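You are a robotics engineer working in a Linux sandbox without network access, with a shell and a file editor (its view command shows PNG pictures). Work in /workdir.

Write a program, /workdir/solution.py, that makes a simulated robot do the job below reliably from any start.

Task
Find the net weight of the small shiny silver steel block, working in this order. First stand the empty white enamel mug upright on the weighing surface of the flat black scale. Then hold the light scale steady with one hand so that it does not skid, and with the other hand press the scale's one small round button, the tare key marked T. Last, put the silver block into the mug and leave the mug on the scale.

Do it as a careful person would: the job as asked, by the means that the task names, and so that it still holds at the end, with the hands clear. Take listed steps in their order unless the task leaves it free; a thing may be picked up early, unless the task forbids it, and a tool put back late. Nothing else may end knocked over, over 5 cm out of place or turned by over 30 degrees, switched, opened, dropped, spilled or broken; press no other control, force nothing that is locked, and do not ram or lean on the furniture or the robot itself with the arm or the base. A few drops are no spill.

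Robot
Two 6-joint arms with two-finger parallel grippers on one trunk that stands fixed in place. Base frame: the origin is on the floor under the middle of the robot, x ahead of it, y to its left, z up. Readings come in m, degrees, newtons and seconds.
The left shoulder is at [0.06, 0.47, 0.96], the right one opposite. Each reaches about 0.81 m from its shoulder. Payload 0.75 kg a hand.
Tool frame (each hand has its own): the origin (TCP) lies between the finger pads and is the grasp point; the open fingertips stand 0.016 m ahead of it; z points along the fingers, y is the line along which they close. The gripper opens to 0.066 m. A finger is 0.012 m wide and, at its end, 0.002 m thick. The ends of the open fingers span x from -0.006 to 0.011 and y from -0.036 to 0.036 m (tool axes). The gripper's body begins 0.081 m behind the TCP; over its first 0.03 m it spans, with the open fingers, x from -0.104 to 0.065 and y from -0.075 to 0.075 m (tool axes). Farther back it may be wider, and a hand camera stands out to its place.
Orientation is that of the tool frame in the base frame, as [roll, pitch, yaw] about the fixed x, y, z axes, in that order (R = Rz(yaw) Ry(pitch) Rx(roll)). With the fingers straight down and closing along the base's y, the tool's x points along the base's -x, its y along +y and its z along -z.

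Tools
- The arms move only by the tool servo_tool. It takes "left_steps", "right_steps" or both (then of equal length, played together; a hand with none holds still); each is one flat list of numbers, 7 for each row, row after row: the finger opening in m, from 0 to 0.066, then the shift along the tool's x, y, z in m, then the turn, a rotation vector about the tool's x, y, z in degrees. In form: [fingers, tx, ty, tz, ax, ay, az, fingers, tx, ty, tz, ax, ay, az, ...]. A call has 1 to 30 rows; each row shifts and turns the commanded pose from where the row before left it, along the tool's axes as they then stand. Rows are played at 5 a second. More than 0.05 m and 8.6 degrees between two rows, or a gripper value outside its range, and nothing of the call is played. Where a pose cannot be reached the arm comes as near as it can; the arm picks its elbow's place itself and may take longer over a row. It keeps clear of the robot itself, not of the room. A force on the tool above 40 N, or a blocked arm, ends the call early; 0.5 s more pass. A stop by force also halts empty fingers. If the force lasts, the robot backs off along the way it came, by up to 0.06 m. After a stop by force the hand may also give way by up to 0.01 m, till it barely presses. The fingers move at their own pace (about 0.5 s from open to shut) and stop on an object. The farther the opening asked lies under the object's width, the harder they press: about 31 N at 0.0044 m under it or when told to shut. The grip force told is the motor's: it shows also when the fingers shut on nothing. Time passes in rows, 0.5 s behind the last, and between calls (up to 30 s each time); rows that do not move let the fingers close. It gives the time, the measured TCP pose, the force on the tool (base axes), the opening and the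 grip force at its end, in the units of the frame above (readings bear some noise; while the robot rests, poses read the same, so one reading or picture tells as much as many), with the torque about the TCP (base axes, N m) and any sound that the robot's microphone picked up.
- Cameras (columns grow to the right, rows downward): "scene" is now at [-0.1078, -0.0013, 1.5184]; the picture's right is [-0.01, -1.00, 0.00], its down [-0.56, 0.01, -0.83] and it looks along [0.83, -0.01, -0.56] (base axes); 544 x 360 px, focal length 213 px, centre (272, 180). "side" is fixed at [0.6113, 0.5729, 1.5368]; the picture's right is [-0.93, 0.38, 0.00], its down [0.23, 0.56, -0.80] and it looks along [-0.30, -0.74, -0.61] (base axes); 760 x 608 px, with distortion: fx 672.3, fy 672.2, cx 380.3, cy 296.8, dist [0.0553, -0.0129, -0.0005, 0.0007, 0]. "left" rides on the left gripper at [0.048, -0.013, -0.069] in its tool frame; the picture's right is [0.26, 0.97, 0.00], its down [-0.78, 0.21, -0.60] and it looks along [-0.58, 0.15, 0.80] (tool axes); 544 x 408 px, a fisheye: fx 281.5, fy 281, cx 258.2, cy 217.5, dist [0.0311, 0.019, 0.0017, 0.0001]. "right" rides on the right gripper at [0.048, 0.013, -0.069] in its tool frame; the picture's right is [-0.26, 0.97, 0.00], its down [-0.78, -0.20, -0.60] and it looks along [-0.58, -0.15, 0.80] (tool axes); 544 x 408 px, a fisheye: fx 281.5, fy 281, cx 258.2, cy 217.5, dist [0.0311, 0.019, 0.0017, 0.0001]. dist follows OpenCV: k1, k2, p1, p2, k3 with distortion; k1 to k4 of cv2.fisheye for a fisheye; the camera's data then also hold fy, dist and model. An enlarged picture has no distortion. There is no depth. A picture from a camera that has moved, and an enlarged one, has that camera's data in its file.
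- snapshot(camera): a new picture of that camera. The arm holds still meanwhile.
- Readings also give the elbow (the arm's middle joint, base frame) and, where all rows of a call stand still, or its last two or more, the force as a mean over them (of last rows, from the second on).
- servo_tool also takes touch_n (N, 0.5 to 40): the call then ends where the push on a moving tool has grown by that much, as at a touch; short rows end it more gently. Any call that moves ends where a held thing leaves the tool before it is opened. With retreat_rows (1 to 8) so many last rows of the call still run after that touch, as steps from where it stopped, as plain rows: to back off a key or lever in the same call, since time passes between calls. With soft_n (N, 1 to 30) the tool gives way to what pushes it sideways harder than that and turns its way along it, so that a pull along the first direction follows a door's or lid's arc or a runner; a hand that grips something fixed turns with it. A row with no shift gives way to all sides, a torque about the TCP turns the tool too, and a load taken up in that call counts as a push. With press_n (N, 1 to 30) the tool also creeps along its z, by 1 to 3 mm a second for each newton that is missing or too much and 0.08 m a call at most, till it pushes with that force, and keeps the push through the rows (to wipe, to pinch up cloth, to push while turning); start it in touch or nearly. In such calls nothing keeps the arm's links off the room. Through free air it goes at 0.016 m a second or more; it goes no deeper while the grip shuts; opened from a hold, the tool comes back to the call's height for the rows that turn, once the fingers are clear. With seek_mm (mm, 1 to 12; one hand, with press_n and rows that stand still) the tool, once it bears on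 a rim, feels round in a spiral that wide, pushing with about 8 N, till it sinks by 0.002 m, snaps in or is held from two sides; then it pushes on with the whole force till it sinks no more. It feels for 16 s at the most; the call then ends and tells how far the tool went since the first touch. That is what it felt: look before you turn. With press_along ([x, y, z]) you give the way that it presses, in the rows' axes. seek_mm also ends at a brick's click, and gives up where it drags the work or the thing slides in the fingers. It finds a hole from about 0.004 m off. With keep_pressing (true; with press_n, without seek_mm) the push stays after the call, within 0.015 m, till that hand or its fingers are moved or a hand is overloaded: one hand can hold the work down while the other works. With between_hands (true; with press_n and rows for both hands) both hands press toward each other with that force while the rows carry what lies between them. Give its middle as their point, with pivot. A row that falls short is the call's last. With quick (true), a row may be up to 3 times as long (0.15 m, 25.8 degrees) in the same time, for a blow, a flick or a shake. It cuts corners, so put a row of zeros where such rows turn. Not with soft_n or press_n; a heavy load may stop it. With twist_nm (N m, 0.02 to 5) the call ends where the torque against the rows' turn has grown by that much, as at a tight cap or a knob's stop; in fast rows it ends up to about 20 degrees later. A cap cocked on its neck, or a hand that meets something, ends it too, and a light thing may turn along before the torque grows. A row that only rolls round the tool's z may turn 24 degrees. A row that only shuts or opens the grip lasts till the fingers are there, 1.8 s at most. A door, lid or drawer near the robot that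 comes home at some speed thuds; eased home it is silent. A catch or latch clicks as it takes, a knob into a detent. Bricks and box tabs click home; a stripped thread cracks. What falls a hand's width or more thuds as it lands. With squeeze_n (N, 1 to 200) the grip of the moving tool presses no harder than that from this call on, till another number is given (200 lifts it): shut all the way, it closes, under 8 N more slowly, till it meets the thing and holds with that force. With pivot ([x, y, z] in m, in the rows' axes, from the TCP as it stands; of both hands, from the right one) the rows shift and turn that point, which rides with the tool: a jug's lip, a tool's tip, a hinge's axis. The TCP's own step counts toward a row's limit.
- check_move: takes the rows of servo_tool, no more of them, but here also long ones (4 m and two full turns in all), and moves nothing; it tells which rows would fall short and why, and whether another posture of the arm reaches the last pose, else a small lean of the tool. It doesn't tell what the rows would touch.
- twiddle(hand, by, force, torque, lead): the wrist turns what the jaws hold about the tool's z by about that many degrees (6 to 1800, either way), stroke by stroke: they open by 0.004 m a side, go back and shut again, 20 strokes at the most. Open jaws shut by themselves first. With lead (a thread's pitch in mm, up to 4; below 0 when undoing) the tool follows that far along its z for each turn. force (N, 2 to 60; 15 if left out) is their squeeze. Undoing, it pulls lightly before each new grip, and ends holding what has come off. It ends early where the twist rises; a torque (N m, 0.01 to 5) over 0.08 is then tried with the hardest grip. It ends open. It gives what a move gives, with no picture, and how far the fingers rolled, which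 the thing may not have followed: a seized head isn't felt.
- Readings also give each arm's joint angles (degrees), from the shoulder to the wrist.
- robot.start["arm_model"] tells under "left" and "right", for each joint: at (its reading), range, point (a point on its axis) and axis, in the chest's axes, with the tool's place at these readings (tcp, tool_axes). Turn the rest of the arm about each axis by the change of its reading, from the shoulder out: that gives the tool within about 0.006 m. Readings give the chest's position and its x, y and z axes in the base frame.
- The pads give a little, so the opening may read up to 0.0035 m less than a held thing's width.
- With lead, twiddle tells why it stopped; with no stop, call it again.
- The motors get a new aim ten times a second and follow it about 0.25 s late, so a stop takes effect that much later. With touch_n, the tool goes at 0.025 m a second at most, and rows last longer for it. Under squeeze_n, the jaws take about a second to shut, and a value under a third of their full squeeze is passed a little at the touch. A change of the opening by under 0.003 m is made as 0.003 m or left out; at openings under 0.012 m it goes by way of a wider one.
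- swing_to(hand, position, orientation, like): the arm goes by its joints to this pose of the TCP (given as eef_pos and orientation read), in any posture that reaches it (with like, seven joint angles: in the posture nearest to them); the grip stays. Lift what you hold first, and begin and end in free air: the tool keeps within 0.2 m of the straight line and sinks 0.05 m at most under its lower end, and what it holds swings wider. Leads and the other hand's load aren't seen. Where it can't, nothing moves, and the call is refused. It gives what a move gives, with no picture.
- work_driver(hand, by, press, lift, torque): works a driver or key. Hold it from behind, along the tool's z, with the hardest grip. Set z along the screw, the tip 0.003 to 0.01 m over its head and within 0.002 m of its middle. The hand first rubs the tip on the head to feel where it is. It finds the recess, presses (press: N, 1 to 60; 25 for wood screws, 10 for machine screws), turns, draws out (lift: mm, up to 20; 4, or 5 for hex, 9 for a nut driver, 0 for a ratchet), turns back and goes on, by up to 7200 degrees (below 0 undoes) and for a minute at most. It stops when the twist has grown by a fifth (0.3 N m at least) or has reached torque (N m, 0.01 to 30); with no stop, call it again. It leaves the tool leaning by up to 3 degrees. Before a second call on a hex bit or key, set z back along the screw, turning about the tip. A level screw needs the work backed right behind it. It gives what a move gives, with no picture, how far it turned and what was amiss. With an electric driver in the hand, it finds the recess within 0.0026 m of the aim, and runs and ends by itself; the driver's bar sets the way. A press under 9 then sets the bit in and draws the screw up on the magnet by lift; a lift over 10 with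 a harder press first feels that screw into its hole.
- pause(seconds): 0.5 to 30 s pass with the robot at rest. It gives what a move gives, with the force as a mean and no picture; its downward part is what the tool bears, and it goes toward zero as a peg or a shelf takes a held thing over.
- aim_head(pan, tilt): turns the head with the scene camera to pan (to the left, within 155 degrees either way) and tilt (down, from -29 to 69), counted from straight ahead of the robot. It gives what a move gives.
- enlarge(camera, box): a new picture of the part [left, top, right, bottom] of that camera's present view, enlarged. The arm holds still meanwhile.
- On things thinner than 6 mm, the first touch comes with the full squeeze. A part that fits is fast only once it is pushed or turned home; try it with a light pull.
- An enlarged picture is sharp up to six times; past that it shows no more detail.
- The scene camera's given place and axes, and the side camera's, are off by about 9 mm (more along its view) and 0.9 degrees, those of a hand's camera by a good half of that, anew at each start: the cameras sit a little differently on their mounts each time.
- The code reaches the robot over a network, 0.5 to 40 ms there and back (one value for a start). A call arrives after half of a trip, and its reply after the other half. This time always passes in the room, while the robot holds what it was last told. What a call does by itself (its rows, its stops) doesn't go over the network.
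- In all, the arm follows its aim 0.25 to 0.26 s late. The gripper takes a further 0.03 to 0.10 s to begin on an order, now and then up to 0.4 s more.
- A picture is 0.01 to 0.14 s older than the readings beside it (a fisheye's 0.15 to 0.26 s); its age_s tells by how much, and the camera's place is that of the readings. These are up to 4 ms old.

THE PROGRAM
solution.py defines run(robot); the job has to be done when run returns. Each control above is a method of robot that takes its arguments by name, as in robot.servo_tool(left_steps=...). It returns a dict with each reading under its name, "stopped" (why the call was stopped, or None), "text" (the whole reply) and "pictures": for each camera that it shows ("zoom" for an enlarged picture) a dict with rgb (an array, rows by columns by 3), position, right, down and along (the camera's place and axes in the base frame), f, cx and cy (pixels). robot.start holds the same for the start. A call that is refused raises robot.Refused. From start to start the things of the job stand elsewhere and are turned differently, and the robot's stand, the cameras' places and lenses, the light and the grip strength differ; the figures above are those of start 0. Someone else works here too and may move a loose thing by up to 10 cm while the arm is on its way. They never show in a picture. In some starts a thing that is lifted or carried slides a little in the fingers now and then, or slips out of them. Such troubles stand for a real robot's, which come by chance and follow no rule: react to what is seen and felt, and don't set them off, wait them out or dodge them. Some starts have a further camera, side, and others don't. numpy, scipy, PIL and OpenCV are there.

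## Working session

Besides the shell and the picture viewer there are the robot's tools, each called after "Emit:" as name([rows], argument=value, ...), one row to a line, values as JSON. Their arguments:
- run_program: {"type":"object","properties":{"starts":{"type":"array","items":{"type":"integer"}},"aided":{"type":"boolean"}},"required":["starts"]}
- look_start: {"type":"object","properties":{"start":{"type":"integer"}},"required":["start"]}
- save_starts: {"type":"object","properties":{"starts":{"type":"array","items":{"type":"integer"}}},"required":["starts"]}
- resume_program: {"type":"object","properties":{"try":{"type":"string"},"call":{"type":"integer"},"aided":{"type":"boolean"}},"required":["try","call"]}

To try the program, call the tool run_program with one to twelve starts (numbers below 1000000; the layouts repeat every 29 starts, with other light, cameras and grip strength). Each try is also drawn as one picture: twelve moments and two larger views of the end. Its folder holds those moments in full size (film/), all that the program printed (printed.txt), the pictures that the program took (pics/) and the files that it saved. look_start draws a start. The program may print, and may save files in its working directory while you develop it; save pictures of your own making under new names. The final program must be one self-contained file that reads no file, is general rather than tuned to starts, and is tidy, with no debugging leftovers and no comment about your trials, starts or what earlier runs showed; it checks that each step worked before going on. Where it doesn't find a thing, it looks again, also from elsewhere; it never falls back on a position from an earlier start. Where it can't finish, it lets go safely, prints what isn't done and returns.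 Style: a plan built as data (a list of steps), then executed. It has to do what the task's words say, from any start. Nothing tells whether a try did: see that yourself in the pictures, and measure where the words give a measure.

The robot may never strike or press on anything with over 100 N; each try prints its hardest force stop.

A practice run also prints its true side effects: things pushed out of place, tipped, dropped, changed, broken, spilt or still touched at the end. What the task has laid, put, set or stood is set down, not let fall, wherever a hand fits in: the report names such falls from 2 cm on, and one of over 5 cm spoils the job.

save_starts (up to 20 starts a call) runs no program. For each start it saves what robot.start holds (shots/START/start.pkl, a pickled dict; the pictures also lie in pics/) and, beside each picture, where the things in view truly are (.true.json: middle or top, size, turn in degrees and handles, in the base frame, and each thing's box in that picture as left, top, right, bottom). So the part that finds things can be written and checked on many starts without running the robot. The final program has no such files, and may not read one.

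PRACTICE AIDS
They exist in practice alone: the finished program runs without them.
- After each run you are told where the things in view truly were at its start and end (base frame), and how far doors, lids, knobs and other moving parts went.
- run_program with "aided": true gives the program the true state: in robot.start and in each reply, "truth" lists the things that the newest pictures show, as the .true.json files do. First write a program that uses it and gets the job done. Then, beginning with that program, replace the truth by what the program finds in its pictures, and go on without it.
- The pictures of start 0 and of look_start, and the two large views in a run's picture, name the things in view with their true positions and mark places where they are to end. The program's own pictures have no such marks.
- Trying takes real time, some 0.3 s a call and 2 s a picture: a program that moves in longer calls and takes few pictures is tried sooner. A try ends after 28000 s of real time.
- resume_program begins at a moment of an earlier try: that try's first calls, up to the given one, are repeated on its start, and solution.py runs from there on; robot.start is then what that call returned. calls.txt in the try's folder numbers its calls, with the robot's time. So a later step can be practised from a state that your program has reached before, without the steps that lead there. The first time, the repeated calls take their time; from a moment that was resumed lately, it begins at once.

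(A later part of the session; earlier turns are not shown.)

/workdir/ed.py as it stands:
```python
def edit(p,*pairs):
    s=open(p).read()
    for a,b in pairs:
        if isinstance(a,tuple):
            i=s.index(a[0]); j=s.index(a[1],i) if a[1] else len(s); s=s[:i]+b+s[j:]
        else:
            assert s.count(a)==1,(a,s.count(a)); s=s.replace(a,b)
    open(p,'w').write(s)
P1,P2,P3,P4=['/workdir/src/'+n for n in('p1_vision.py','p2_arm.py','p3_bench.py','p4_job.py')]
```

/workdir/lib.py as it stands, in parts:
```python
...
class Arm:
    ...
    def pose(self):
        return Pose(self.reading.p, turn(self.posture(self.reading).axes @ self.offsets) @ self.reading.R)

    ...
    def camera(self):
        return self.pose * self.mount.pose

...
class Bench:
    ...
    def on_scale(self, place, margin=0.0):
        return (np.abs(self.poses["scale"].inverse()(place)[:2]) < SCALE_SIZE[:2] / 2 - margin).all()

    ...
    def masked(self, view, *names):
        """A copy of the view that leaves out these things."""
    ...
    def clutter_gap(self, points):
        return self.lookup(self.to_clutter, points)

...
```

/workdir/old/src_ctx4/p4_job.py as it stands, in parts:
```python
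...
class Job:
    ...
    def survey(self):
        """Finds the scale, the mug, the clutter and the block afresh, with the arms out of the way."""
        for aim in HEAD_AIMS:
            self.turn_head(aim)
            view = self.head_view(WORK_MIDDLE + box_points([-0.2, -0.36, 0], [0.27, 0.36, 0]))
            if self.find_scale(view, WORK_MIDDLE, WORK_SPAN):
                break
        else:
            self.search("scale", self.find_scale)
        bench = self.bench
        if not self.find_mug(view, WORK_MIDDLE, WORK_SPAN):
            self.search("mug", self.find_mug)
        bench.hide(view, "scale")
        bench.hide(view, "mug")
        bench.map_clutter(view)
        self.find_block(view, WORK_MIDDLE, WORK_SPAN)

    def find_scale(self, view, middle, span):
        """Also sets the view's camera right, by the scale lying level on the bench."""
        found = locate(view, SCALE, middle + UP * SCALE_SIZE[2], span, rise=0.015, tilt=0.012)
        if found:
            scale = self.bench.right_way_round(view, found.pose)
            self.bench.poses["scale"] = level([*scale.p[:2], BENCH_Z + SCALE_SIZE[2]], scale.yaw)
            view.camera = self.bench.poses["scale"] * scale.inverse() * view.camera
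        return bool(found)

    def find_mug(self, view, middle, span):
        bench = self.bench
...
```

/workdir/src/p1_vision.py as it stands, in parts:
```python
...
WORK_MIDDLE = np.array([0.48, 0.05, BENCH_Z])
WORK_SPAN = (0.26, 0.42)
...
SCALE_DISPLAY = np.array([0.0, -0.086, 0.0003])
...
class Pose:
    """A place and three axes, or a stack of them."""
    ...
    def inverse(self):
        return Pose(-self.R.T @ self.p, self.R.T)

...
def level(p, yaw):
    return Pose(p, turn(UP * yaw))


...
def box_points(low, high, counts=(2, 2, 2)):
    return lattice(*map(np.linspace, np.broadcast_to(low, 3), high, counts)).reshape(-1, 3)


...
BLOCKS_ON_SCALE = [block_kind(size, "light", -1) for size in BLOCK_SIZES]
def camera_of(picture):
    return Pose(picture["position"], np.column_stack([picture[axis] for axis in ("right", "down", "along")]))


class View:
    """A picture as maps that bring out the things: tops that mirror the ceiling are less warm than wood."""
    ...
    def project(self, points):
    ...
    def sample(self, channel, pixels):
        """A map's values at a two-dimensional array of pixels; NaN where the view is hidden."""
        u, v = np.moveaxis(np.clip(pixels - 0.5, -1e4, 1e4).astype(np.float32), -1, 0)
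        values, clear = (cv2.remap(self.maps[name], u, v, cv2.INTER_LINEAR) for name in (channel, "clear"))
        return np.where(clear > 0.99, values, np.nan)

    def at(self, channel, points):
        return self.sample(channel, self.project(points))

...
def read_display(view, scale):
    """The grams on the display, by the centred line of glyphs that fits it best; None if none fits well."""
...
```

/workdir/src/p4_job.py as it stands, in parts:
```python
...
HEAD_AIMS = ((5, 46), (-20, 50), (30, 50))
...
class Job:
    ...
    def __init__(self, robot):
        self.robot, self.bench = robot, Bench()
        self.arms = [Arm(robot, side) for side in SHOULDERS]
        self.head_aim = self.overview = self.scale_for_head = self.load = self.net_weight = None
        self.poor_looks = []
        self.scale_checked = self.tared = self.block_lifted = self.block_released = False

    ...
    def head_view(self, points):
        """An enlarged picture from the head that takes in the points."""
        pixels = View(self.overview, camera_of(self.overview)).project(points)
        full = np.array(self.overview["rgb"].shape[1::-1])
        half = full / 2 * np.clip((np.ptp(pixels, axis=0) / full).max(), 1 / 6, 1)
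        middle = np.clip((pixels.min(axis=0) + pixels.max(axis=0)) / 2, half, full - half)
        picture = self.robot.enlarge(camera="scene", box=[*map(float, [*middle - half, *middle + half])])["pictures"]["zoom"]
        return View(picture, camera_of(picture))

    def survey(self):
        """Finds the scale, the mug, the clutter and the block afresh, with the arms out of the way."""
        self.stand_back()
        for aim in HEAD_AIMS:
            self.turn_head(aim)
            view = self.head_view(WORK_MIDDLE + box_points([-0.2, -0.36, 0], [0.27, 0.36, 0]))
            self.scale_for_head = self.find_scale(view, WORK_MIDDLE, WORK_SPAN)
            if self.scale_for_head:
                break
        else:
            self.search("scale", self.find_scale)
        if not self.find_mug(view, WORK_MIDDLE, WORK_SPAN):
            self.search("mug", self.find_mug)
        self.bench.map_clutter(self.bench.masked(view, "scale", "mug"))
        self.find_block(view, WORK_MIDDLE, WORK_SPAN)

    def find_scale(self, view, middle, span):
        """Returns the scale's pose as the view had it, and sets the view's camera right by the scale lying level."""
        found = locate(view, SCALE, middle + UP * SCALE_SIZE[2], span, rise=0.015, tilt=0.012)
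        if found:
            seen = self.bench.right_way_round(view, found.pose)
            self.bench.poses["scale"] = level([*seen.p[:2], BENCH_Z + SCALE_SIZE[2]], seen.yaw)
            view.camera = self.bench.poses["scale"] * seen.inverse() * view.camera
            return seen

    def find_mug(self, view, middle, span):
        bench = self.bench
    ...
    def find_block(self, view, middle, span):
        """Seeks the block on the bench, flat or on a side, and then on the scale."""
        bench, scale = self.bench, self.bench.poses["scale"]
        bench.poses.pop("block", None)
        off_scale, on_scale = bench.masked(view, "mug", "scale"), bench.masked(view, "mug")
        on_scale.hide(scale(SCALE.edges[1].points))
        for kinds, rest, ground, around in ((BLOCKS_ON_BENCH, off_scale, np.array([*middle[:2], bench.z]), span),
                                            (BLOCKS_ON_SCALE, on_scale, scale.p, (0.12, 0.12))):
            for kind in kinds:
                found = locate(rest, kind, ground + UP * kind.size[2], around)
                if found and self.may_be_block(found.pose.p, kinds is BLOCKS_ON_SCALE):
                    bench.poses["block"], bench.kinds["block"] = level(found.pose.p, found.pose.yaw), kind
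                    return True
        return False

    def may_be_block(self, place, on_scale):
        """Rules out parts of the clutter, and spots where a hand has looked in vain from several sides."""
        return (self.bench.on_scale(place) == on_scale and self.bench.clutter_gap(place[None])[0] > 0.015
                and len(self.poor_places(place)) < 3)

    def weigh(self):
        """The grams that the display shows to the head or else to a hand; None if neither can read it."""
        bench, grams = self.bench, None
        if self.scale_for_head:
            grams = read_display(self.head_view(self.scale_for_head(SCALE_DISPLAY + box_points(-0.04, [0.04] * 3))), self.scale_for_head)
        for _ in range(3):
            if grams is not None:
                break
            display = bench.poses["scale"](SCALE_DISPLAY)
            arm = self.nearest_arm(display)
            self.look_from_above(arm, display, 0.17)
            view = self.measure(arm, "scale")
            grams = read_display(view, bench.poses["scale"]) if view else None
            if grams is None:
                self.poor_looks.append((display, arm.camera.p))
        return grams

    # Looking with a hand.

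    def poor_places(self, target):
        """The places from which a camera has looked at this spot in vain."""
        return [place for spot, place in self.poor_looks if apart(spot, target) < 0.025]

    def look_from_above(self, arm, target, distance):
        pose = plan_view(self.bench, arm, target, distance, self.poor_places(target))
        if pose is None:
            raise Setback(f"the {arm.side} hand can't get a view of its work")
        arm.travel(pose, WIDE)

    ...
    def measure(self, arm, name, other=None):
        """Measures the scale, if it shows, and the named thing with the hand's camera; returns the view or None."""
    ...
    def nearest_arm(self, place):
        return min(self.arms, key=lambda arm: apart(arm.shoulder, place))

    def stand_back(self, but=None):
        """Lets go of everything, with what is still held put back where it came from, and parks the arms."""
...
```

View /tmp/b.png

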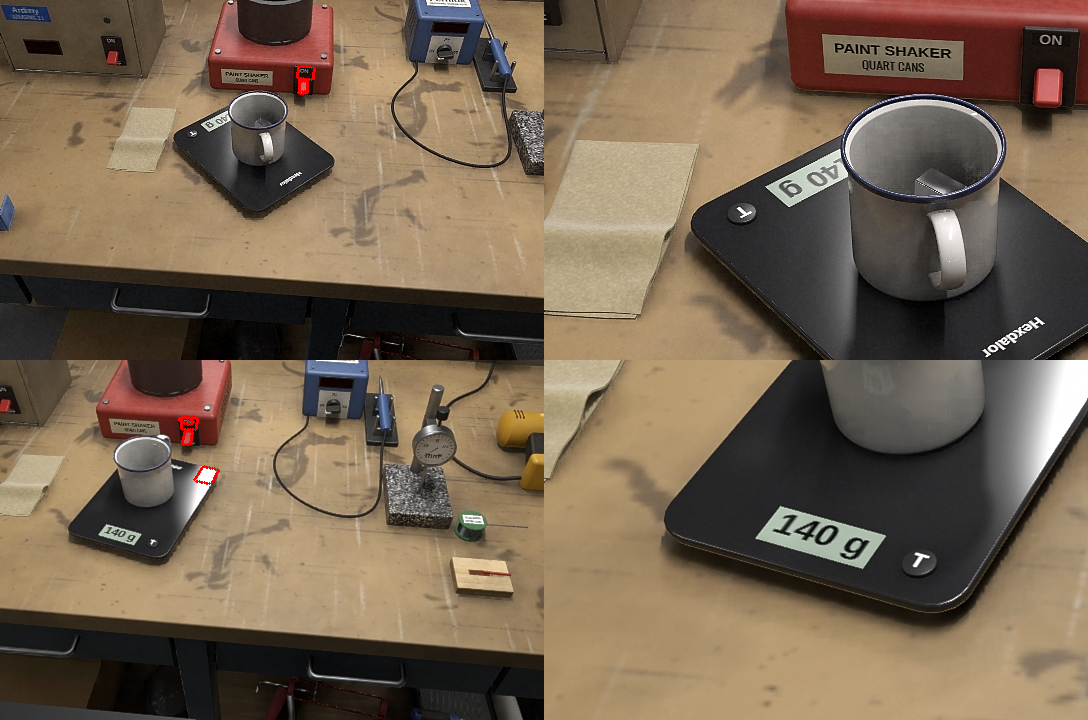

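```bash
cd /workdir && cat > /tmp/e.py <<'EOF'
from ed import *
edit(P4,
("self.head_aim = self.overview = self.scale_for_head = self.load = self.net_weight = None\n        self.poor_looks = []",
 "self.head_aim = self.overview = self.load = self.net_weight = None\n        self.head_error, self.poor_looks = Pose(), []"),
("pixels = View(self.overview, camera_of(self.overview)).project(points)","pixels = View(self.overview, self.head_error * camera_of(self.overview)).project(points)"),
("        return View(picture, camera_of(picture))","        return View(picture, self.head_error * camera_of(picture))"),
("""        self.stand_back()
        for aim in HEAD_AIMS:""","""        self.stand_back()
        self.head_error = Pose()
        for aim in HEAD_AIMS:"""),
("""            self.scale_for_head = self.find_scale(view, WORK_MIDDLE, WORK_SPAN)
            if self.scale_for_head:
                break
""","""            if self.find_scale(view, WORK_MIDDLE, WORK_SPAN):
                self.head_error = view.camera * camera_of(view.lens).inverse()
                break
"""),
('''"""Returns the scale's pose as the view had it, and sets the view's camera right by the scale lying level."""''','''"""Also sets the view's camera right by the scale lying level."""'''),
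("""            return seen

    def find_mug""","""        return bool(found)

    def find_mug"""),
("self.may_be_block(found.pose.p, kinds is BLOCKS_ON_SCALE)","self.may_be_block(rest, found.pose, kinds is BLOCKS_ON_SCALE)"),
(("    def may_be_block(","    def weigh("),'''    def may_be_block(self, view, pose, on_scale):
        """Rules out what is coloured or part of the clutter, and spots where a hand has looked thrice in vain."""
        face = view.at("red", pose(box_points([-0.012, -0.005, 0], [0.012, 0.005, 0], (5, 3, 1)))[None])
        return (self.bench.on_scale(pose.p) == on_scale and self.bench.clutter_gap(pose.p[None])[0] > 0.015
                and (face > 0.4).mean() < 0.2 and len(self.poor_places(pose.p)) < 3)

'''),
(("    def weigh(","    # Looking with a hand."),'''    def weigh(self):
        """The grams that the display shows to the head or else to a hand; None if neither can read it."""
        bench, display = self.bench, self.bench.poses["scale"](SCALE_DISPLAY)
        arm = self.nearest_arm(display)
        view = self.head_view(display + box_points(-0.04, [0.04] * 3))
        for looks_left in (3, 2, 1, 0):
            grams = read_display(bench.masked(view, "mug"), bench.poses["scale"]) if view else None
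            if grams is not None or not looks_left:
                return grams
            self.look_from_above(arm, display, 0.17)
            self.poor_looks.append((display, arm.camera.p))
            view = self.measure(arm, "scale")

'''))
EOF
python3 /tmp/e.py && ./mk dev && cat > t13.py <<'EOF'
# colour of the true block's face in the head's and the hands' pictures
import glob,pickle,numpy as np; from lib import *
out=[]
for d in sorted(glob.glob('runs/02[12]_*')):
    log=pickle.load(open(d+'/log.pkl','rb')); pic=None; row=[]
    for n,t,k,r in log:
        if n in('snapshot','enlarge'): pic=list(r['pictures'].values())[0]
        elif n=='locate' and t=='block' and r['points'] is not None:
            v=View(pic,Pose()); px=r['points']; px=px.mean(0)+.5*(px-px.mean(0))
            row.append('%d%s %.2f/%.2f'%(k['size'][2]*1e3,'h' if pic.get('model')=='fisheye' else '',np.percentile(v.sample('red',px[None]),80),np.median(v.sample('light',px[None]))))
    print(d[5:],*dict.fromkeys(x for i,x in enumerate(row) if i==0 or x[:5]!=row[i-1][:5] and x[:3]!=row[i-1][:3]),sep=' | ')
EOF
python3 t13.py
```

```text
1436 lib.py
021_start20 | 15 -0.02/0.91 | 15h 0.01/0.93 | 15 0.66/0.49 | 30 0.66/0.53 | 40 0.66/0.53 | 15 -0.01/1.03
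021_start23 | 15 0.00/1.02 | 15h 0.02/0.49 | 15 0.58/0.57 | 30 0.55/0.63 | 40 0.21/0.26 | 40 0.55/0.63
021_start30 | 15 -0.03/0.50 | 15h -0.01/0.66 | 15 0.66/0.49 | 30 0.65/0.53 | 40 0.09/0.23 | 40 0.65/0.54
021_start34 | 15 -0.08/0.40 | 15h -0.01/0.55 | 15 0.71/0.47 | 30 0.17/0.26 | 15 -0.07/0.92
021_start39 | 15 -0.00/0.88
021_start47 | 15 0.00/1.00 | 15h 0.03/0.94 | 15 0.61/0.54 | 30 0.61/0.61 | 40 0.60/0.60
022_start39 | 15 -0.00/0.88 | 15h 0.00/1.03 | 15 -0.00/0.96 | 15 0.21/0.12 | 30 0.77/0.50 | 40 0.12/0.28 | 15 0.00/1.03
022_start57 | 15 -0.02/0.31 | 15h 0.00/0.95 | 15 0.17/0.11 | 30 0.73/0.48 | 15 -0.02/0.94
022_start58 | 15 0.00/1.03 | 15h 0.00/1.03 | 15 0.56/0.68 | 30 0.55/0.74 | 40 0.55/0.73 | 15 0.00/1.00
022_start60 | 15 0.00/0.97 | 15h -0.01/0.96 | 15 0.59/0.31 | 30 0.57/0.54
022_start61 | 15 0.01/0.87 | 15h 0.01/0.87 | 15 0.24/0.12 | 30 0.59/0.57 | 40 0.60/0.57
022_start62 | 15 0.01/0.53 | 15h -0.01/0.86 | 15 0.15/0.15 | 30 0.63/0.48 | 40 0.63/0.47
022_start64 | 15 0.01/0.34 | 15h -0.01/0.71 | 15 0.23/0.12 | 30 0.50/0.53 | 40 0.39/0.56 | 15 0.00/0.99
022_start65 | 15 0.01/0.91 | 15h 0.00/1.03 | 15 0.23/0.13 | 30 0.68/0.56 | 40 0.19/0.24
```

```bash
cd /workdir && sed -i 's/(face > 0.4).mean() < 0.2/(face > 0.15).mean() < 0.2/' src/p4_job.py && ./mk dev && cat > sm <<'EOF'
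#!/bin/bash
# one-line summary of each try of a run
for d in runs/$1_*; do echo "== $d $(grep -c . $d/calls.txt) calls"; grep -E 'SETBACK|FAILED|stopped|REFUSED|Error|heard|thud|weigh' $d/notes.txt | sed -E 's/ +/ /g; s/ scale \[.*//' | cut -c1-100 | tr '\n' ';'; echo; done
EOF
chmod +x sm
```

```text
1436 lib.py
```

Emit:
run_program(starts=[66,69,70,71,72,73,74,75,77,79], aided=true)

```text
start 66: the program ran to its end; ended at 233 s after 146 calls; force stops 0; side effects: none; picture: runs/023_start66/film.png
truly, at the start (base frame, m): enamel mug middle [0.405, -0.138, 0.94], turned -168.0 degrees; parts scale pan top [0.495, 0.119, 0.918], turned 116.0 degrees; parts scale middle [0.511, 0.127, 0.909], turned 116.0 degrees; hydraulic shop press middle [-2.18, -0.52, 0.765], turned 90.0 degrees; parts scale tare button middle [0.564, 0.214, 0.919], slid to -0.0 (shut 0.0, open 0.002); steel spacer block middle [0.297, 0.106, 0.907], turned 81.0 degrees; finishing rag middle [0.533, 0.314, 0.902], its own corners [[0.613, 0.278, 0.901], [0.609, 0.278, 0.903], [0.46, 0.281, 0.901], [0.457, 0.284, 0.901]], 55% lying open; dial gauge plunger middle [0.55, -0.34, 1.054], slid to -0.0 (shut 0.0, open 0.03); powder coated bracket middle [0.34, 0.5, 0.917], turned 100.0 degrees; tinned lug on a board middle [0.4, -0.42, 0.911], turned -90.0 degrees; soldering iron lead middle [0.624, -0.194, 0.906]; tape drawer middle [0.476, 0.252, 0.765], slid to 0.0 (shut 0.0, open 0.328); dial gauge stand middle [0.563, -0.34, 0.995], turned -90.0 degrees
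truly, at the end (base frame, m): enamel mug middle [0.484, 0.116, 0.958], turned -145.0 degrees; parts scale pan top [0.496, 0.121, 0.918], turned 116.0 degrees; parts scale middle [0.513, 0.129, 0.909], turned 116.0 degrees; hydraulic shop press middle [-2.18, -0.52, 0.765], turned 90.0 degrees; parts scale tare button middle [0.565, 0.217, 0.919], slid to -0.0 (shut 0.0, open 0.002); steel spacer block middle [0.511, 0.116, 0.943], turned -30.0 degrees; powder coated bracket middle [0.34, 0.5, 0.917], turned 100.0 degrees; tinned lug on a board middle [0.4, -0.42, 0.911], turned -90.0 degrees; gummed carburetor middle [0.42, 0.6, 0.926], turned 105.0 degrees; wire splice with sleeve middle [0.4, -0.6, 0.907], turned 100.0 degrees; dial gauge plunger middle [0.55, -0.34, 1.054], slid to -0.0 (shut 0.0, open 0.03); solder spool middle [0.5, -0.453, 0.914], turned -90.0 degrees; dial gauge stand middle [0.563, -0.34, 0.995], turned -90.0 degrees; finishing rag middle [0.533, 0.314, 0.902], its own corners [[0.613, 0.278, 0.901], [0.609, 0.278, 0.903], [0.46, 0.281, 0.901], [0.457, 0.284, 0.901]], 55% lying open
truly, parts that move: parts scale tare button slides from 0 (shut) to 2 (open) mm: -0 at the start, -0 to 1.7 on the way, -0 at the end; dial gauge plunger slides from 0 (shut) to 30 (open) mm: -0 at the start, -0 to -0 on the way, -0 at the end; tape drawer slides from 0 (shut) to 328 (open) mm: 0 at the start, 0 to 0 on the way, 0 at the end; paint shaker switch turns from 0 (shut) to 50 (open) degrees: -0 at the start, -0 to -0 on the way, -0 at the end; paint shaker cradle turns from -40 (shut) to 40 (open) degrees: -40 at the start, -40 to -40 on the way, -40 at the end; screwdriver drawer slides from 0 (shut) to 328 (open) mm: -0 at the start, -0 to -0 on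 the way, -0 at the end; soldering station dial turns from 0 (shut) to 200 (open) degrees: 0 at the start, 0 to 0 on the way, 0 at the end; ultrasonic cleaner switch turns from 0 (shut) to 50 (open) degrees: -0 at the start, -0 to -0 on the way, -0 at the end
Trying to stand the mug on the scale: the mug is not where it was
Done; the display shows a net weight of 140 g.

start 69: the program ran to its end; ended at 231 s after 151 calls; force stops 0; side effects: none; picture: runs/023_start69/film.png
truly, at the start (base frame, m): enamel mug middle [0.441, -0.176, 0.94], turned 83.0 degrees; parts scale pan top [0.527, 0.071, 0.918], turned -113.0 degrees; parts scale middle [0.51, 0.078, 0.909], turned -113.0 degrees; hydraulic shop press middle [-2.18, -0.57, 0.765], turned 90.0 degrees; parts scale tare button middle [0.409, 0.06, 0.919], slid to -0.0 (shut 0.0, open 0.002); steel spacer block middle [0.314, 0.027, 0.907], turned 153.0 degrees; finishing rag middle [0.533, 0.264, 0.902], its own corners [[0.613, 0.228, 0.901], [0.609, 0.228, 0.903], [0.46, 0.231, 0.901], [0.457, 0.234, 0.901]], 55% lying open; dial gauge plunger middle [0.55, -0.39, 1.054], slid to -0.0 (shut 0.0, open 0.03); powder coated bracket middle [0.34, 0.45, 0.917], turned 100.0 degrees
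truly, at the end (base frame, m): enamel mug middle [0.545, 0.077, 0.958], turned 47.0 degrees; parts scale pan top [0.534, 0.042, 0.918], turned -111.0 degrees; parts scale middle [0.518, 0.049, 0.909], turned -111.0 degrees; hydraulic shop press middle [-2.18, -0.57, 0.765], turned 90.0 degrees; parts scale tare button middle [0.417, 0.029, 0.919], slid to -0.0 (shut 0.0, open 0.002); steel spacer block middle [0.526, 0.077, 0.929], turned 129.0 degrees; powder coated bracket middle [0.34, 0.45, 0.917], turned 100.0 degrees; tinned lug on a board middle [0.4, -0.47, 0.911], turned -90.0 degrees; gummed carburetor middle [0.42, 0.55, 0.926], turned 105.0 degrees; dial gauge plunger middle [0.55, -0.39, 1.054], slid to -0.0 (shut 0.0, open 0.03); wire splice with sleeve middle [0.4, -0.65, 0.907], turned 100.0 degrees; solder spool middle [0.5, -0.503, 0.914], turned -90.0 degrees; dial gauge stand middle [0.563, -0.39, 0.995], turned -90.0 degrees; finishing rag middle [0.533, 0.264, 0.902], its own corners [[0.613, 0.228, 0.901], [0.609, 0.228, 0.903], [0.46, 0.231, 0.901], [0.457, 0.234, 0.901]], 55% lying open; rusty coat hook middle [0.4, 0.8, 0.919], turned 110.0 degrees
truly, parts that move: parts scale tare button slides from 0 (shut) to 2 (open) mm: -0 at the start, -0 to 1 on the way, -0 at the end; dial gauge plunger slides from 0 (shut) to 30 (open) mm: -0 at the start, -0 to -0 on the way, -0 at the end; paint shaker switch turns from 0 (shut) to 50 (open) degrees: -0 at the start, -0 to -0 on the way, -0 at the end; paint shaker cradle turns from -40 (shut) to 40 (open) degrees: -40 at the start, -40 to -40 on the way, -40 at the end; tape drawer slides from 0 (shut) to 328 (open) mm: 0 at the start, 0 to 0 on the way, 0 at the end; screwdriver drawer slides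 from 0 (shut) to 328 (open) mm: -0 at the start, -0 to -0 on the way, -0 at the end; soldering station dial turns from 0 (shut) to 200 (open) degrees: 0 at the start, 0 to 0 on the way, 0 at the end; ultrasonic cleaner switch turns from 0 (shut) to 50 (open) degrees: -0 at the start, -0 to -0 on the way, -0 at the end
Done; the display shows a net weight of 140 g.

start 70: the program ran to its end; ended at 450 s after 285 calls; force stops 0; side effects: none; picture: runs/023_start70/film.png
truly, at the start (base frame, m): enamel mug middle [0.331, -0.121, 0.94], turned 159.0 degrees; parts scale pan top [0.501, 0.093, 0.918], turned 90.0 degrees; parts scale middle [0.519, 0.093, 0.909], turned 90.0 degrees; parts scale tare button middle [0.605, 0.148, 0.919], slid to -0.0 (shut 0.0, open 0.002); steel spacer block middle [0.363, 0.148, 0.907], turned -140.0 degrees; finishing rag middle [0.533, 0.264, 0.902], its own corners [[0.613, 0.228, 0.901], [0.609, 0.228, 0.903], [0.46, 0.231, 0.901], [0.457, 0.234, 0.901]], 55% lying open; powder coated bracket middle [0.34, 0.45, 0.917], turned 100.0 degrees
truly, at the end (base frame, m): enamel mug middle [0.497, 0.094, 0.958], turned 59.0 degrees; parts scale pan top [0.501, 0.093, 0.918], turned 90.0 degrees; parts scale middle [0.519, 0.093, 0.909], turned 90.0 degrees; parts scale tare button middle [0.605, 0.148, 0.919], slid to -0.0 (shut 0.0, open 0.002); steel spacer block middle [0.494, 0.077, 0.929], turned 151.0 degrees; powder coated bracket middle [0.34, 0.45, 0.917], turned 100.0 degrees; tinned lug on a board middle [0.4, -0.47, 0.911], turned -90.0 degrees; gummed carburetor middle [0.42, 0.55, 0.926], turned 105.0 degrees; dial gauge plunger middle [0.55, -0.39, 1.054], slid to -0.0 (shut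 0.0, open 0.03); wire splice with sleeve middle [0.4, -0.65, 0.907], turned 100.0 degrees; solder spool middle [0.5, -0.503, 0.914], turned -90.0 degrees; dial gauge stand middle [0.563, -0.39, 0.995], turned -90.0 degrees; finishing rag middle [0.533, 0.264, 0.902], its own corners [[0.613, 0.228, 0.901], [0.609, 0.228, 0.903], [0.46, 0.231, 0.901], [0.457, 0.234, 0.901]], 55% lying open; rusty coat hook middle [0.4, 0.8, 0.919], turned 110.0 degrees
truly, parts that move: parts scale tare button slides from 0 (shut) to 2 (open) mm: -0 at the start, -0 to 1.4 on the way, -0 at the end; dial gauge plunger slides from 0 (shut) to 30 (open) mm: -0 at the start, -0 to -0 on the way, -0 at the end; paint shaker switch turns from 0 (shut) to 50 (open) degrees: -0 at the start, -0 to -0 on the way, -0 at the end; paint shaker cradle turns from -40 (shut) to 40 (open) degrees: -40 at the start, -40 to -40 on the way, -40 at the end; tape drawer slides from 0 (shut) to 328 (open) mm: 0 at the start, 0 to 0 on the way, 0 at the end; soldering station dial turns from 0 (shut) to 200 (open) degrees: 0 at the start, 0 to 0 on the way, 0 at the end; screwdriver drawer slides from 0 (shut) to 328 (open) mm: -0 at the start, -0 to -0 on the way, -0 at the end; ultrasonic cleaner switch turns from 0 (shut) to 50 (open) degrees: -0 at the start, -0 to -0 on the way, -0 at the end
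Trying to stand the mug on the scale: the mug has been moved
Trying to stand the mug on the scale: the mug is not in the fingers
Trying to put the block into the mug: the left arm was stopped: stopped in row 5 (left hand): the held thing left the tool; the commanded pose is now the measured one
Trying to put the block into the mug: the left arm was stopped: stopped in row 5 (left hand): the held thing left the tool; the commanded pose is now the measured one
Done; the display shows a net weight of 140 g.

start 71: the program ran to its end; ended at 296 s after 187 calls; force stops 0; side effects: none; picture: runs/023_start71/film.png
truly, at the start (base frame, m): enamel mug middle [0.43, -0.133, 0.94], turned -178.0 degrees; parts scale pan top [0.359, 0.103, 0.918], turned 90.0 degrees; parts scale middle [0.377, 0.103, 0.909], turned 90.0 degrees; parts scale tare button middle [0.463, 0.158, 0.919], slid to -0.0 (shut 0.0, open 0.002); steel spacer block middle [0.314, -0.052, 0.907], turned 19.0 degrees; finishing rag middle [0.533, 0.264, 0.902], its own corners [[0.613, 0.228, 0.901], [0.609, 0.228, 0.903], [0.46, 0.231, 0.901], [0.457, 0.234, 0.901]], 55% lying open; powder coated bracket middle [0.34, 0.45, 0.917], turned 100.0 degrees; dial gauge plunger middle [0.55, -0.39, 1.054], slid to -0.0 (shut 0.0, open 0.03)
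truly, at the end (base frame, m): enamel mug middle [0.332, 0.089, 0.958], turned -174.0 degrees; parts scale pan top [0.359, 0.103, 0.918], turned 90.0 degrees; parts scale middle [0.377, 0.103, 0.909], turned 90.0 degrees; parts scale tare button middle [0.463, 0.158, 0.919], slid to -0.0 (shut 0.0, open 0.002); steel spacer block middle [0.366, 0.099, 0.942], turned -151.0 degrees; powder coated bracket middle [0.34, 0.45, 0.917], turned 100.0 degrees; tinned lug on a board middle [0.4, -0.47, 0.911], turned -90.0 degrees; gummed carburetor middle [0.42, 0.55, 0.926], turned 105.0 degrees; dial gauge plunger middle [0.55, -0.39, 1.054], slid to -0.0 (shut 0.0, open 0.03); wire splice with sleeve middle [0.4, -0.65, 0.907], turned 100.0 degrees; solder spool middle [0.5, -0.503, 0.914], turned -90.0 degrees; dial gauge stand middle [0.563, -0.39, 0.995], turned -90.0 degrees; finishing rag middle [0.533, 0.264, 0.902], its own corners [[0.613, 0.228, 0.901], [0.609, 0.228, 0.903], [0.46, 0.231, 0.901], [0.457, 0.234, 0.901]], 55% lying open; rusty coat hook middle [0.4, 0.8, 0.919], turned 110.0 degrees
truly, parts that move: parts scale tare button slides from 0 (shut) to 2 (open) mm: -0 at the start, -0 to 1.4 on the way, -0 at the end; dial gauge plunger slides from 0 (shut) to 30 (open) mm: -0 at the start, -0 to -0 on the way, -0 at the end; paint shaker switch turns from 0 (shut) to 50 (open) degrees: -0 at the start, -0 to -0 on the way, -0 at the end; tape drawer slides from 0 (shut) to 328 (open) mm: 0 at the start, 0 to 0 on the way, 0 at the end; paint shaker cradle turns from -40 (shut) to 40 (open) degrees: -40 at the start, -40 to -40 on the way, -40 at the end; screwdriver drawer slides from 0 (shut) to 328 (open) mm: -0 at the start, -0 to -0 on the way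, -0 at the end; soldering station dial turns from 0 (shut) to 200 (open) degrees: 0 at the start, 0 to 0 on the way, 0 at the end; ultrasonic cleaner switch turns from 0 (shut) to 50 (open) degrees: -0 at the start, -0 to -0 on the way, -0 at the end
Trying to hold the scale and press its tare key: the scale is not where it was
Trying to stand the mug on the scale: the scale is not where it was
Done; the display shows a net weight of 140 g.

start 72: the program ran to its end; ended at 288 s after 196 calls; force stops 0; side effects: none; picture: runs/023_start72/film.png
truly, at the start (base frame, m): enamel mug middle [0.404, -0.164, 0.94], turned -127.0 degrees; parts scale pan top [0.531, 0.086, 0.918], turned 91.0 degrees; parts scale middle [0.549, 0.086, 0.909], turned 91.0 degrees; hydraulic shop press middle [-2.13, -0.57, 0.765], turned 90.0 degrees; parts scale tare button middle [0.634, 0.142, 0.919], slid to -0.0 (shut 0.0, open 0.002); steel spacer block middle [0.365, 0.119, 0.907], turned -105.0 degrees; powder coated bracket middle [0.39, 0.45, 0.917], turned 100.0 degrees; finishing rag middle [0.583, 0.264, 0.902], its own corners [[0.663, 0.228, 0.901], [0.659, 0.228, 0.903], [0.51, 0.231, 0.901], [0.507, 0.234, 0.901]], 55% lying open
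truly, at the end (base frame, m): enamel mug middle [0.505, 0.073, 0.958], turned -162.0 degrees; parts scale pan top [0.531, 0.086, 0.918], turned 91.0 degrees; parts scale middle [0.549, 0.086, 0.909], turned 91.0 degrees; hydraulic shop press middle [-2.13, -0.57, 0.765], turned 90.0 degrees; parts scale tare button middle [0.634, 0.142, 0.919], slid to -0.0 (shut 0.0, open 0.002); steel spacer block middle [0.529, 0.065, 0.942], turned 114.0 degrees; powder coated bracket middle [0.39, 0.45, 0.917], turned 100.0 degrees; tinned lug on a board middle [0.45, -0.47, 0.911], turned -90.0 degrees; gummed carburetor middle [0.47, 0.55, 0.926], turned 105.0 degrees; wire splice with sleeve middle [0.45, -0.65, 0.907], turned 100.0 degrees; dial gauge plunger middle [0.6, -0.39, 1.054], slid to -0.0 (shut 0.0, open 0.03); solder spool middle [0.55, -0.503, 0.914], turned -90.0 degrees; dial gauge stand middle [0.613, -0.39, 0.995], turned -90.0 degrees
truly, parts that move: parts scale tare button slides from 0 (shut) to 2 (open) mm: -0 at the start, -0 to 1.2 on the way, -0 at the end; dial gauge plunger slides from 0 (shut) to 30 (open) mm: -0 at the start, -0 to -0 on the way, -0 at the end; paint shaker switch turns from 0 (shut) to 50 (open) degrees: -0 at the start, -0 to -0 on the way, -0 at the end; paint shaker cradle turns from -40 (shut) to 40 (open) degrees: -40 at the start, -40 to -40 on the way, -40 at the end; tape drawer slides from 0 (shut) to 328 (open) mm: 0 at the start, 0 to 0 on the way, 0 at the end; screwdriver drawer slides from 0 (shut) to 328 (open) mm: -0 at the start, -0 to -0 on the way, -0 at the end; soldering station dial turns from 0 (shut) to 200 (open) degrees: 0 at the start, 0 to 0 on the way, 0 at the end; ultrasonic cleaner switch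 turns from 0 (shut) to 50 (open) degrees: -0 at the start, -0 to -0 on the way, -0 at the end
Trying to stand the mug on the scale: the mug is not where it was
Done; the display shows a net weight of 140 g.

start 73: the program ran to its end; ended at 126 s after 75 calls; force stops 0; side effects: none; picture: runs/023_start73/film.png
truly, at the start (base frame, m): enamel mug middle [0.51, -0.097, 0.94], turned 64.0 degrees; parts scale pan top [0.531, 0.194, 0.918], turned -56.0 degrees; parts scale middle [0.516, 0.184, 0.909], turned -56.0 degrees; parts scale tare button middle [0.476, 0.09, 0.919], slid to -0.0 (shut 0.0, open 0.002); steel spacer block middle [0.474, 0.013, 0.907], turned 140.0 degrees; tinned lug on a board middle [0.5, -0.37, 0.911], turned -90.0 degrees; dial gauge plunger middle [0.65, -0.29, 1.054], slid to -0.0 (shut 0.0, open 0.03)
truly, at the end (base frame, m): enamel mug middle [0.51, -0.097, 0.94], turned 64.0 degrees; parts scale pan top [0.531, 0.194, 0.918], turned -56.0 degrees; parts scale middle [0.516, 0.184, 0.909], turned -56.0 degrees; parts scale tare button middle [0.476, 0.09, 0.919], slid to -0.0 (shut 0.0, open 0.002); steel spacer block middle [0.474, 0.013, 0.907], turned 140.0 degrees; powder coated bracket middle [0.44, 0.55, 0.917], turned 100.0 degrees; wire splice with sleeve middle [0.5, -0.55, 0.907], turned 100.0 degrees; tinned lug on a board middle [0.5, -0.37, 0.911], turned -90.0 degrees; gummed carburetor middle [0.52, 0.65, 0.926], turned 105.0 degrees; solder spool middle [0.6, -0.403, 0.914], turned -90.0 degrees
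truly, parts that move: parts scale tare button slides from 0 (shut) to 2 (open) mm: -0 at the start, -0 to -0 on the way, -0 at the end; dial gauge plunger slides from 0 (shut) to 30 (open) mm: -0 at the start, -0 to -0 on the way, -0 at the end; paint shaker switch turns from 0 (shut) to 50 (open) degrees: -0 at the start, -0 to -0 on the way, -0 at the end; tape drawer slides from 0 (shut) to 328 (open) mm: 0 at the start, 0 to 0 on the way, 0 at the end; ultrasonic cleaner switch turns from 0 (shut) to 50 (open) degrees: -0 at the start, -0 to -0 on the way, -0 at the end; paint shaker cradle turns from -40 (shut) to 40 (open) degrees: -40 at the start, -40 to -40 on the way, -40 at the end; screwdriver drawer slides from 0 (shut) to 328 (open) mm: -0 at the start, -0 to -0 on the way, -0 at the end
Trying to stand the mug on the scale: the mug can't be brought to its place
Trying to stand the mug on the scale: the mug can't be brought to its place
Trying to stand the mug on the scale: the mug can't be brought to its place
Trying to stand the mug on the scale: the mug can't be brought to its place
Trying to stand the mug on the scale: the mug can't be brought to its place
Trying to stand the mug on the scale: the mug can't be brought to its place
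Trying to stand the mug on the scale: the mug can't be brought to its place
Not done: stand the mug on the scale; hold the scale and press its tare key; put the block into the mug

start 74: the program ran to its end; ended at 274 s after 173 calls; force stops 0; side effects: none; picture: runs/023_start74/film.png
truly, at the start (base frame, m): enamel mug middle [0.413, -0.131, 0.94], turned -88.0 degrees; parts scale pan top [0.554, 0.087, 0.918], turned -162.0 degrees; parts scale middle [0.548, 0.104, 0.909], turned -162.0 degrees; hydraulic shop press middle [-2.13, -0.521, 0.765], turned 90.0 degrees; parts scale tare button middle [0.469, 0.169, 0.919], slid to -0.0 (shut 0.0, open 0.002); steel spacer block middle [0.368, 0.073, 0.907], turned -171.0 degrees; dial gauge plunger middle [0.6, -0.34, 1.054], slid to -0.0 (shut 0.0, open 0.03)
truly, at the end (base frame, m): enamel mug middle [0.569, 0.071, 0.958], turned -45.0 degrees; parts scale pan top [0.557, 0.09, 0.918], turned -161.0 degrees; parts scale middle [0.551, 0.107, 0.909], turned -161.0 degrees; hydraulic shop press middle [-2.13, -0.521, 0.765], turned 90.0 degrees; parts scale tare button middle [0.471, 0.17, 0.919], slid to -0.0 (shut 0.0, open 0.002); steel spacer block middle [0.567, 0.086, 0.929], turned 162.0 degrees; powder coated bracket middle [0.39, 0.5, 0.917], turned 100.0 degrees; tinned lug on a board middle [0.45, -0.42, 0.911], turned -90.0 degrees; gummed carburetor middle [0.47, 0.6, 0.926], turned 105.0 degrees; wire splice with sleeve middle [0.45, -0.6, 0.907], turned 100.0 degrees; dial gauge plunger middle [0.6, -0.34, 1.054], slid to -0.0 (shut 0.0, open 0.03); solder spool middle [0.55, -0.452, 0.914], turned -90.0 degrees; dial gauge stand middle [0.613, -0.34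, 0.995], turned -90.0 degrees; finishing rag middle [0.583, 0.314, 0.902], its own corners [[0.663, 0.279, 0.901], [0.659, 0.279, 0.903], [0.51, 0.281, 0.901], [0.507, 0.284, 0.901]], 55% lying open
truly, parts that move: parts scale tare button slides from 0 (shut) to 2 (open) mm: -0 at the start, -0 to 2 on the way, -0 at the end; dial gauge plunger slides from 0 (shut) to 30 (open) mm: -0 at the start, -0 to -0 on the way, -0 at the end; paint shaker switch turns from 0 (shut) to 50 (open) degrees: -0 at the start, -0 to -0 on the way, -0 at the end; tape drawer slides from 0 (shut) to 328 (open) mm: 0 at the start, 0 to 0 on the way, 0 at the end; screwdriver drawer slides from 0 (shut) to 328 (open) mm: -0 at the start, -0 to -0 on the way, -0 at the end; paint shaker cradle turns from -40 (shut) to 40 (open) degrees: -40 at the start, -40 to -40 on the way, -40 at the end; soldering station dial turns from 0 (shut) to 200 (open) degrees: 0 at the start, 0 to 0 on the way, 0 at the end; ultrasonic cleaner switch turns from 0 (shut) to 50 (open) degrees: -0 at the start, -0 to -0 on the way, -0 at the end
Trying to put the block into the mug: the block is not where it was
Done; the display shows a net weight of 140 g.

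start 75: the program ran to its end; ended at 321 s after 210 calls; force stops 0; side effects: none; picture: runs/023_start75/film.png
truly, at the start (base frame, m): enamel mug middle [0.411, -0.183, 0.94], turned -75.0 degrees; parts scale pan top [0.515, 0.079, 0.918], turned 99.0 degrees; parts scale middle [0.533, 0.082, 0.909], turned 99.0 degrees; parts scale tare button middle [0.609, 0.15, 0.919], slid to -0.0 (shut 0.0, open 0.002); steel spacer block middle [0.388, -0.066, 0.907], turned 157.0 degrees; powder coated bracket middle [0.39, 0.45, 0.917], turned 100.0 degrees; finishing rag middle [0.583, 0.264, 0.902], its own corners [[0.663, 0.229, 0.901], [0.659, 0.229, 0.903], [0.51, 0.231, 0.901], [0.507, 0.234, 0.901]], 55% lying open
truly, at the end (base frame, m): enamel mug middle [0.521, 0.057, 0.958], turned -88.0 degrees; parts scale pan top [0.519, 0.083, 0.918], turned 99.0 degrees; parts scale middle [0.537, 0.086, 0.909], turned 99.0 degrees; parts scale tare button middle [0.613, 0.154, 0.919], slid to -0.0 (shut 0.0, open 0.002); steel spacer block middle [0.53, 0.064, 0.942], turned -51.0 degrees; powder coated bracket middle [0.39, 0.45, 0.917], turned 100.0 degrees; tinned lug on a board middle [0.45, -0.47, 0.911], turned -90.0 degrees; gummed carburetor middle [0.47, 0.55, 0.926], turned 105.0 degrees; wire splice with sleeve middle [0.45, -0.65, 0.907], turned 100.0 degrees; dial gauge plunger middle [0.6, -0.39, 1.054], slid to -0.0 (shut 0.0, open 0.03); solder spool middle [0.55, -0.502, 0.914], turned -90.0 degrees; dial gauge stand middle [0.613, -0.39, 0.995], turned -90.0 degrees
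truly, parts that move: parts scale tare button slides from 0 (shut) to 2 (open) mm: -0 at the start, -0 to 0.9 on the way, -0 at the end; dial gauge plunger slides from 0 (shut) to 30 (open) mm: -0 at the start, -0 to -0 on the way, -0 at the end; paint shaker switch turns from 0 (shut) to 50 (open) degrees: -0 at the start, -0 to -0 on the way, -0 at the end; tape drawer slides from 0 (shut) to 328 (open) mm: 0 at the start, 0 to 0 on the way, 0 at the end; paint shaker cradle turns from -40 (shut) to 40 (open) degrees: -40 at the start, -40 to -40 on the way, -40 at the end; screwdriver drawer slides from 0 (shut) to 328 (open) mm: -0 at the start, -0 to -0 on the way, -0 at the end; soldering station dial turns from 0 (shut) to 200 (open) degrees: 0 at the start, 0 to 0 on the way, 0 at the end; ultrasonic cleaner switch turns from 0 (shut) to 50 (open) degrees: -0 at the start, -0 to -0 on the way, -0 at the end
Trying to stand the mug on the scale: the mug is not where it was
Trying to hold the scale and press its tare key: the mug has been moved
Done; the display shows a net weight of 140 g.

start 77: the program ran to its end; ended at 392 s after 250 calls; force stops 0; side effects: none; picture: runs/023_start77/film.png
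truly, at the start (base frame, m): enamel mug middle [0.372, -0.02, 0.94], turned 142.0 degrees; parts scale pan top [0.524, 0.17, 0.918], turned 176.0 degrees; parts scale middle [0.525, 0.188, 0.909], turned 176.0 degrees; parts scale tare button middle [0.476, 0.278, 0.919], slid to -0.0 (shut 0.0, open 0.002); steel spacer block middle [0.382, 0.159, 0.907], turned -145.0 degrees; wire splice with sleeve middle [0.4, -0.55, 0.907], turned 100.0 degrees; tinned lug on a board middle [0.4, -0.37, 0.911], turned -90.0 degrees; dial gauge plunger middle [0.55, -0.29, 1.054], slid to -0.0 (shut 0.0, open 0.03); solder spool middle [0.5, -0.403, 0.914], turned -90.0 degrees; finishing rag middle [0.533, 0.364, 0.902], its own corners [[0.613, 0.328, 0.901], [0.609, 0.328, 0.903], [0.46, 0.331, 0.901], [0.457, 0.334, 0.901]], 55% lying open; powder coated bracket middle [0.34, 0.55, 0.917], turned 100.0 degrees; tapper spindle middle [0.46, -0.81, 1.06], slid to 0.0 (shut 0.0, open 0.012); dial gauge stand middle [0.563, -0.29, 0.995], turned -90.0 degrees; tape drawer middle [0.476, 0.302, 0.765], slid to 0.0 (shut 0.0, open 0.328)
truly, at the end (base frame, m): enamel mug middle [0.513, 0.183, 0.958], turned -171.0 degrees; parts scale pan top [0.533, 0.18, 0.918], turned 177.0 degrees; parts scale middle [0.534, 0.198, 0.909], turned 177.0 degrees; parts scale tare button middle [0.484, 0.287, 0.919], slid to -0.0 (shut 0.0, open 0.002); steel spacer block middle [0.539, 0.176, 0.943], turned -26.0 degrees; powder coated bracket middle [0.34, 0.55, 0.917], turned 100.0 degrees; wire splice with sleeve middle [0.4, -0.55, 0.907], turned 100.0 degrees; tinned lug on a board middle [0.4, -0.37, 0.911], turned -90.0 degrees; gummed carburetor middle [0.42, 0.65, 0.926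], turned 105.0 degrees; solder spool middle [0.5, -0.403, 0.914], turned -90.0 degrees; dial gauge plunger middle [0.55, -0.29, 1.054], slid to -0.0 (shut 0.0, open 0.03); finishing rag middle [0.533, 0.364, 0.902], its own corners [[0.613, 0.328, 0.901], [0.609, 0.328, 0.903], [0.46, 0.331, 0.901], [0.457, 0.334, 0.901]], 55% lying open; tapper spindle middle [0.46, -0.81, 1.06], slid to 0.0 (shut 0.0, open 0.012); dial gauge stand middle [0.563, -0.29, 0.995], turned -90.0 degrees
truly, parts that move: parts scale tare button slides from 0 (shut) to 2 (open) mm: -0 at the start, -0 to 2 on the way, -0 at the end; dial gauge plunger slides from 0 (shut) to 30 (open) mm: -0 at the start, -0 to -0 on the way, -0 at the end; tapper spindle slides from 0 (shut) to 12 (open) mm: 0 at the start, 0 to 0 on the way, 0 at the end; tape drawer slides from 0 (shut) to 328 (open) mm: 0 at the start, 0 to 0 on the way, 0 at the end; paint shaker switch turns from 0 (shut) to 50 (open) degrees: -0 at the start, -0 to -0 on the way, -0 at the end; paint shaker cradle turns from -40 (shut) to 40 (open) degrees: -40 at the start, -40 to -40 on the way, -40 at the end; ultrasonic cleaner switch turns from 0 (shut) to 50 (open) degrees: -0 at the start, -0 to -0 on the way, -0 at the end; screwdriver drawer slides from 0 (shut) to 328 (open) mm: -0 at the start, -0 to -0 on the way, -0 at the end
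Trying to hold the scale and press its tare key: the right arm was stopped: stopped in row 7 (right hand): the held thing left the tool; the commanded pose is now the measured one
Done; the display shows a net weight of 140 g.

start 79: the program ran to its end; ended at 267 s after 177 calls; force stops 0; side effects: none; picture: runs/023_start79/film.png
truly, at the start (base frame, m): enamel mug middle [0.345, -0.133, 0.94], turned 134.0 degrees; parts scale pan top [0.498, 0.136, 0.918], turned 73.0 degrees; parts scale middle [0.515, 0.131, 0.909], turned 73.0 degrees; hydraulic shop press middle [-2.18, -0.52, 0.765], turned 90.0 degrees; parts scale tare button middle [0.613, 0.158, 0.919], slid to -0.0 (shut 0.0, open 0.002); steel spacer block middle [0.32, 0.136, 0.907], turned -60.0 degrees; tinned lug on a board middle [0.4, -0.42, 0.911], turned -90.0 degrees; wire splice with sleeve middle [0.4, -0.6, 0.907], turned 100.0 degrees; dial gauge plunger middle [0.55, -0.34, 1.054], slid to -0.0 (shut 0.0, open 0.03); solder spool middle [0.5, -0.453, 0.914], turned -90.0 degrees; dial gauge stand middle [0.563, -0.34, 0.995], turned -90.0 degrees; finishing rag middle [0.533, 0.314, 0.902], its own corners [[0.613, 0.278, 0.901], [0.609, 0.278, 0.903], [0.46, 0.281, 0.901], [0.457, 0.284, 0.901]], 55% lying open; tapper spindle middle [0.46, -0.86, 1.06], slid to 0.0 (shut 0.0, open 0.012)
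truly, at the end (base frame, m): enamel mug middle [0.467, 0.136, 0.958], turned 162.0 degrees; parts scale pan top [0.498, 0.136, 0.918], turned 73.0 degrees; parts scale middle [0.515, 0.131, 0.909], turned 73.0 degrees; hydraulic shop press middle [-2.18, -0.52, 0.765], turned 90.0 degrees; parts scale tare button middle [0.613, 0.158, 0.919], slid to -0.0 (shut 0.0, open 0.002); steel spacer block middle [0.487, 0.125, 0.929], turned -33.0 degrees; powder coated bracket middle [0.34, 0.5, 0.917], turned 100.0 degrees; tinned lug on a board middle [0.4, -0.42, 0.911], turned -90.0 degrees; gummed carburetor middle [0.42, 0.6, 0.926], turned 105.0 degrees; wire splice with sleeve middle [0.4, -0.6, 0.907], turned 100.0 degrees; dial gauge plunger middle [0.55, -0.34, 1.054], slid to -0.0 (shut 0.0, open 0.03); solder spool middle [0.5, -0.453, 0.914], turned -90.0 degrees; dial gauge stand middle [0.563, -0.34, 0.995], turned -90.0 degrees; finishing rag middle [0.533, 0.314, 0.902], its own corners [[0.613, 0.278, 0.901], [0.609, 0.278, 0.903], [0.46, 0.281, 0.901], [0.457, 0.284, 0.901]], 55% lying open
truly, parts that move: parts scale tare button slides from 0 (shut) to 2 (open) mm: -0 at the start, -0 to 1 on the way, -0 at the end; dial gauge plunger slides from 0 (shut) to 30 (open) mm: -0 at the start, -0 to -0 on the way, -0 at the end; tapper spindle slides from 0 (shut) to 12 (open) mm: 0 at the start, 0 to 0 on the way, 0 at the end; paint shaker switch turns from 0 (shut) to 50 (open) degrees: -0 at the start, -0 to -0 on the way, -0 at the end; paint shaker cradle turns from -40 (shut) to 40 (open) degrees: -40 at the start, -40 to -40 on the way, -40 at the end; screwdriver drawer slides from 0 (shut) to 328 (open) mm: -0 at the start, -0 to -0 on the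 way, -0 at the end; tape drawer slides from 0 (shut) to 328 (open) mm: 0 at the start, 0 to 0 on the way, 0 at the end; ultrasonic cleaner switch turns from 0 (shut) to 50 (open) degrees: -0 at the start, -0 to -0 on the way, -0 at the end
Done; the display shows a net weight of 140 g.
```

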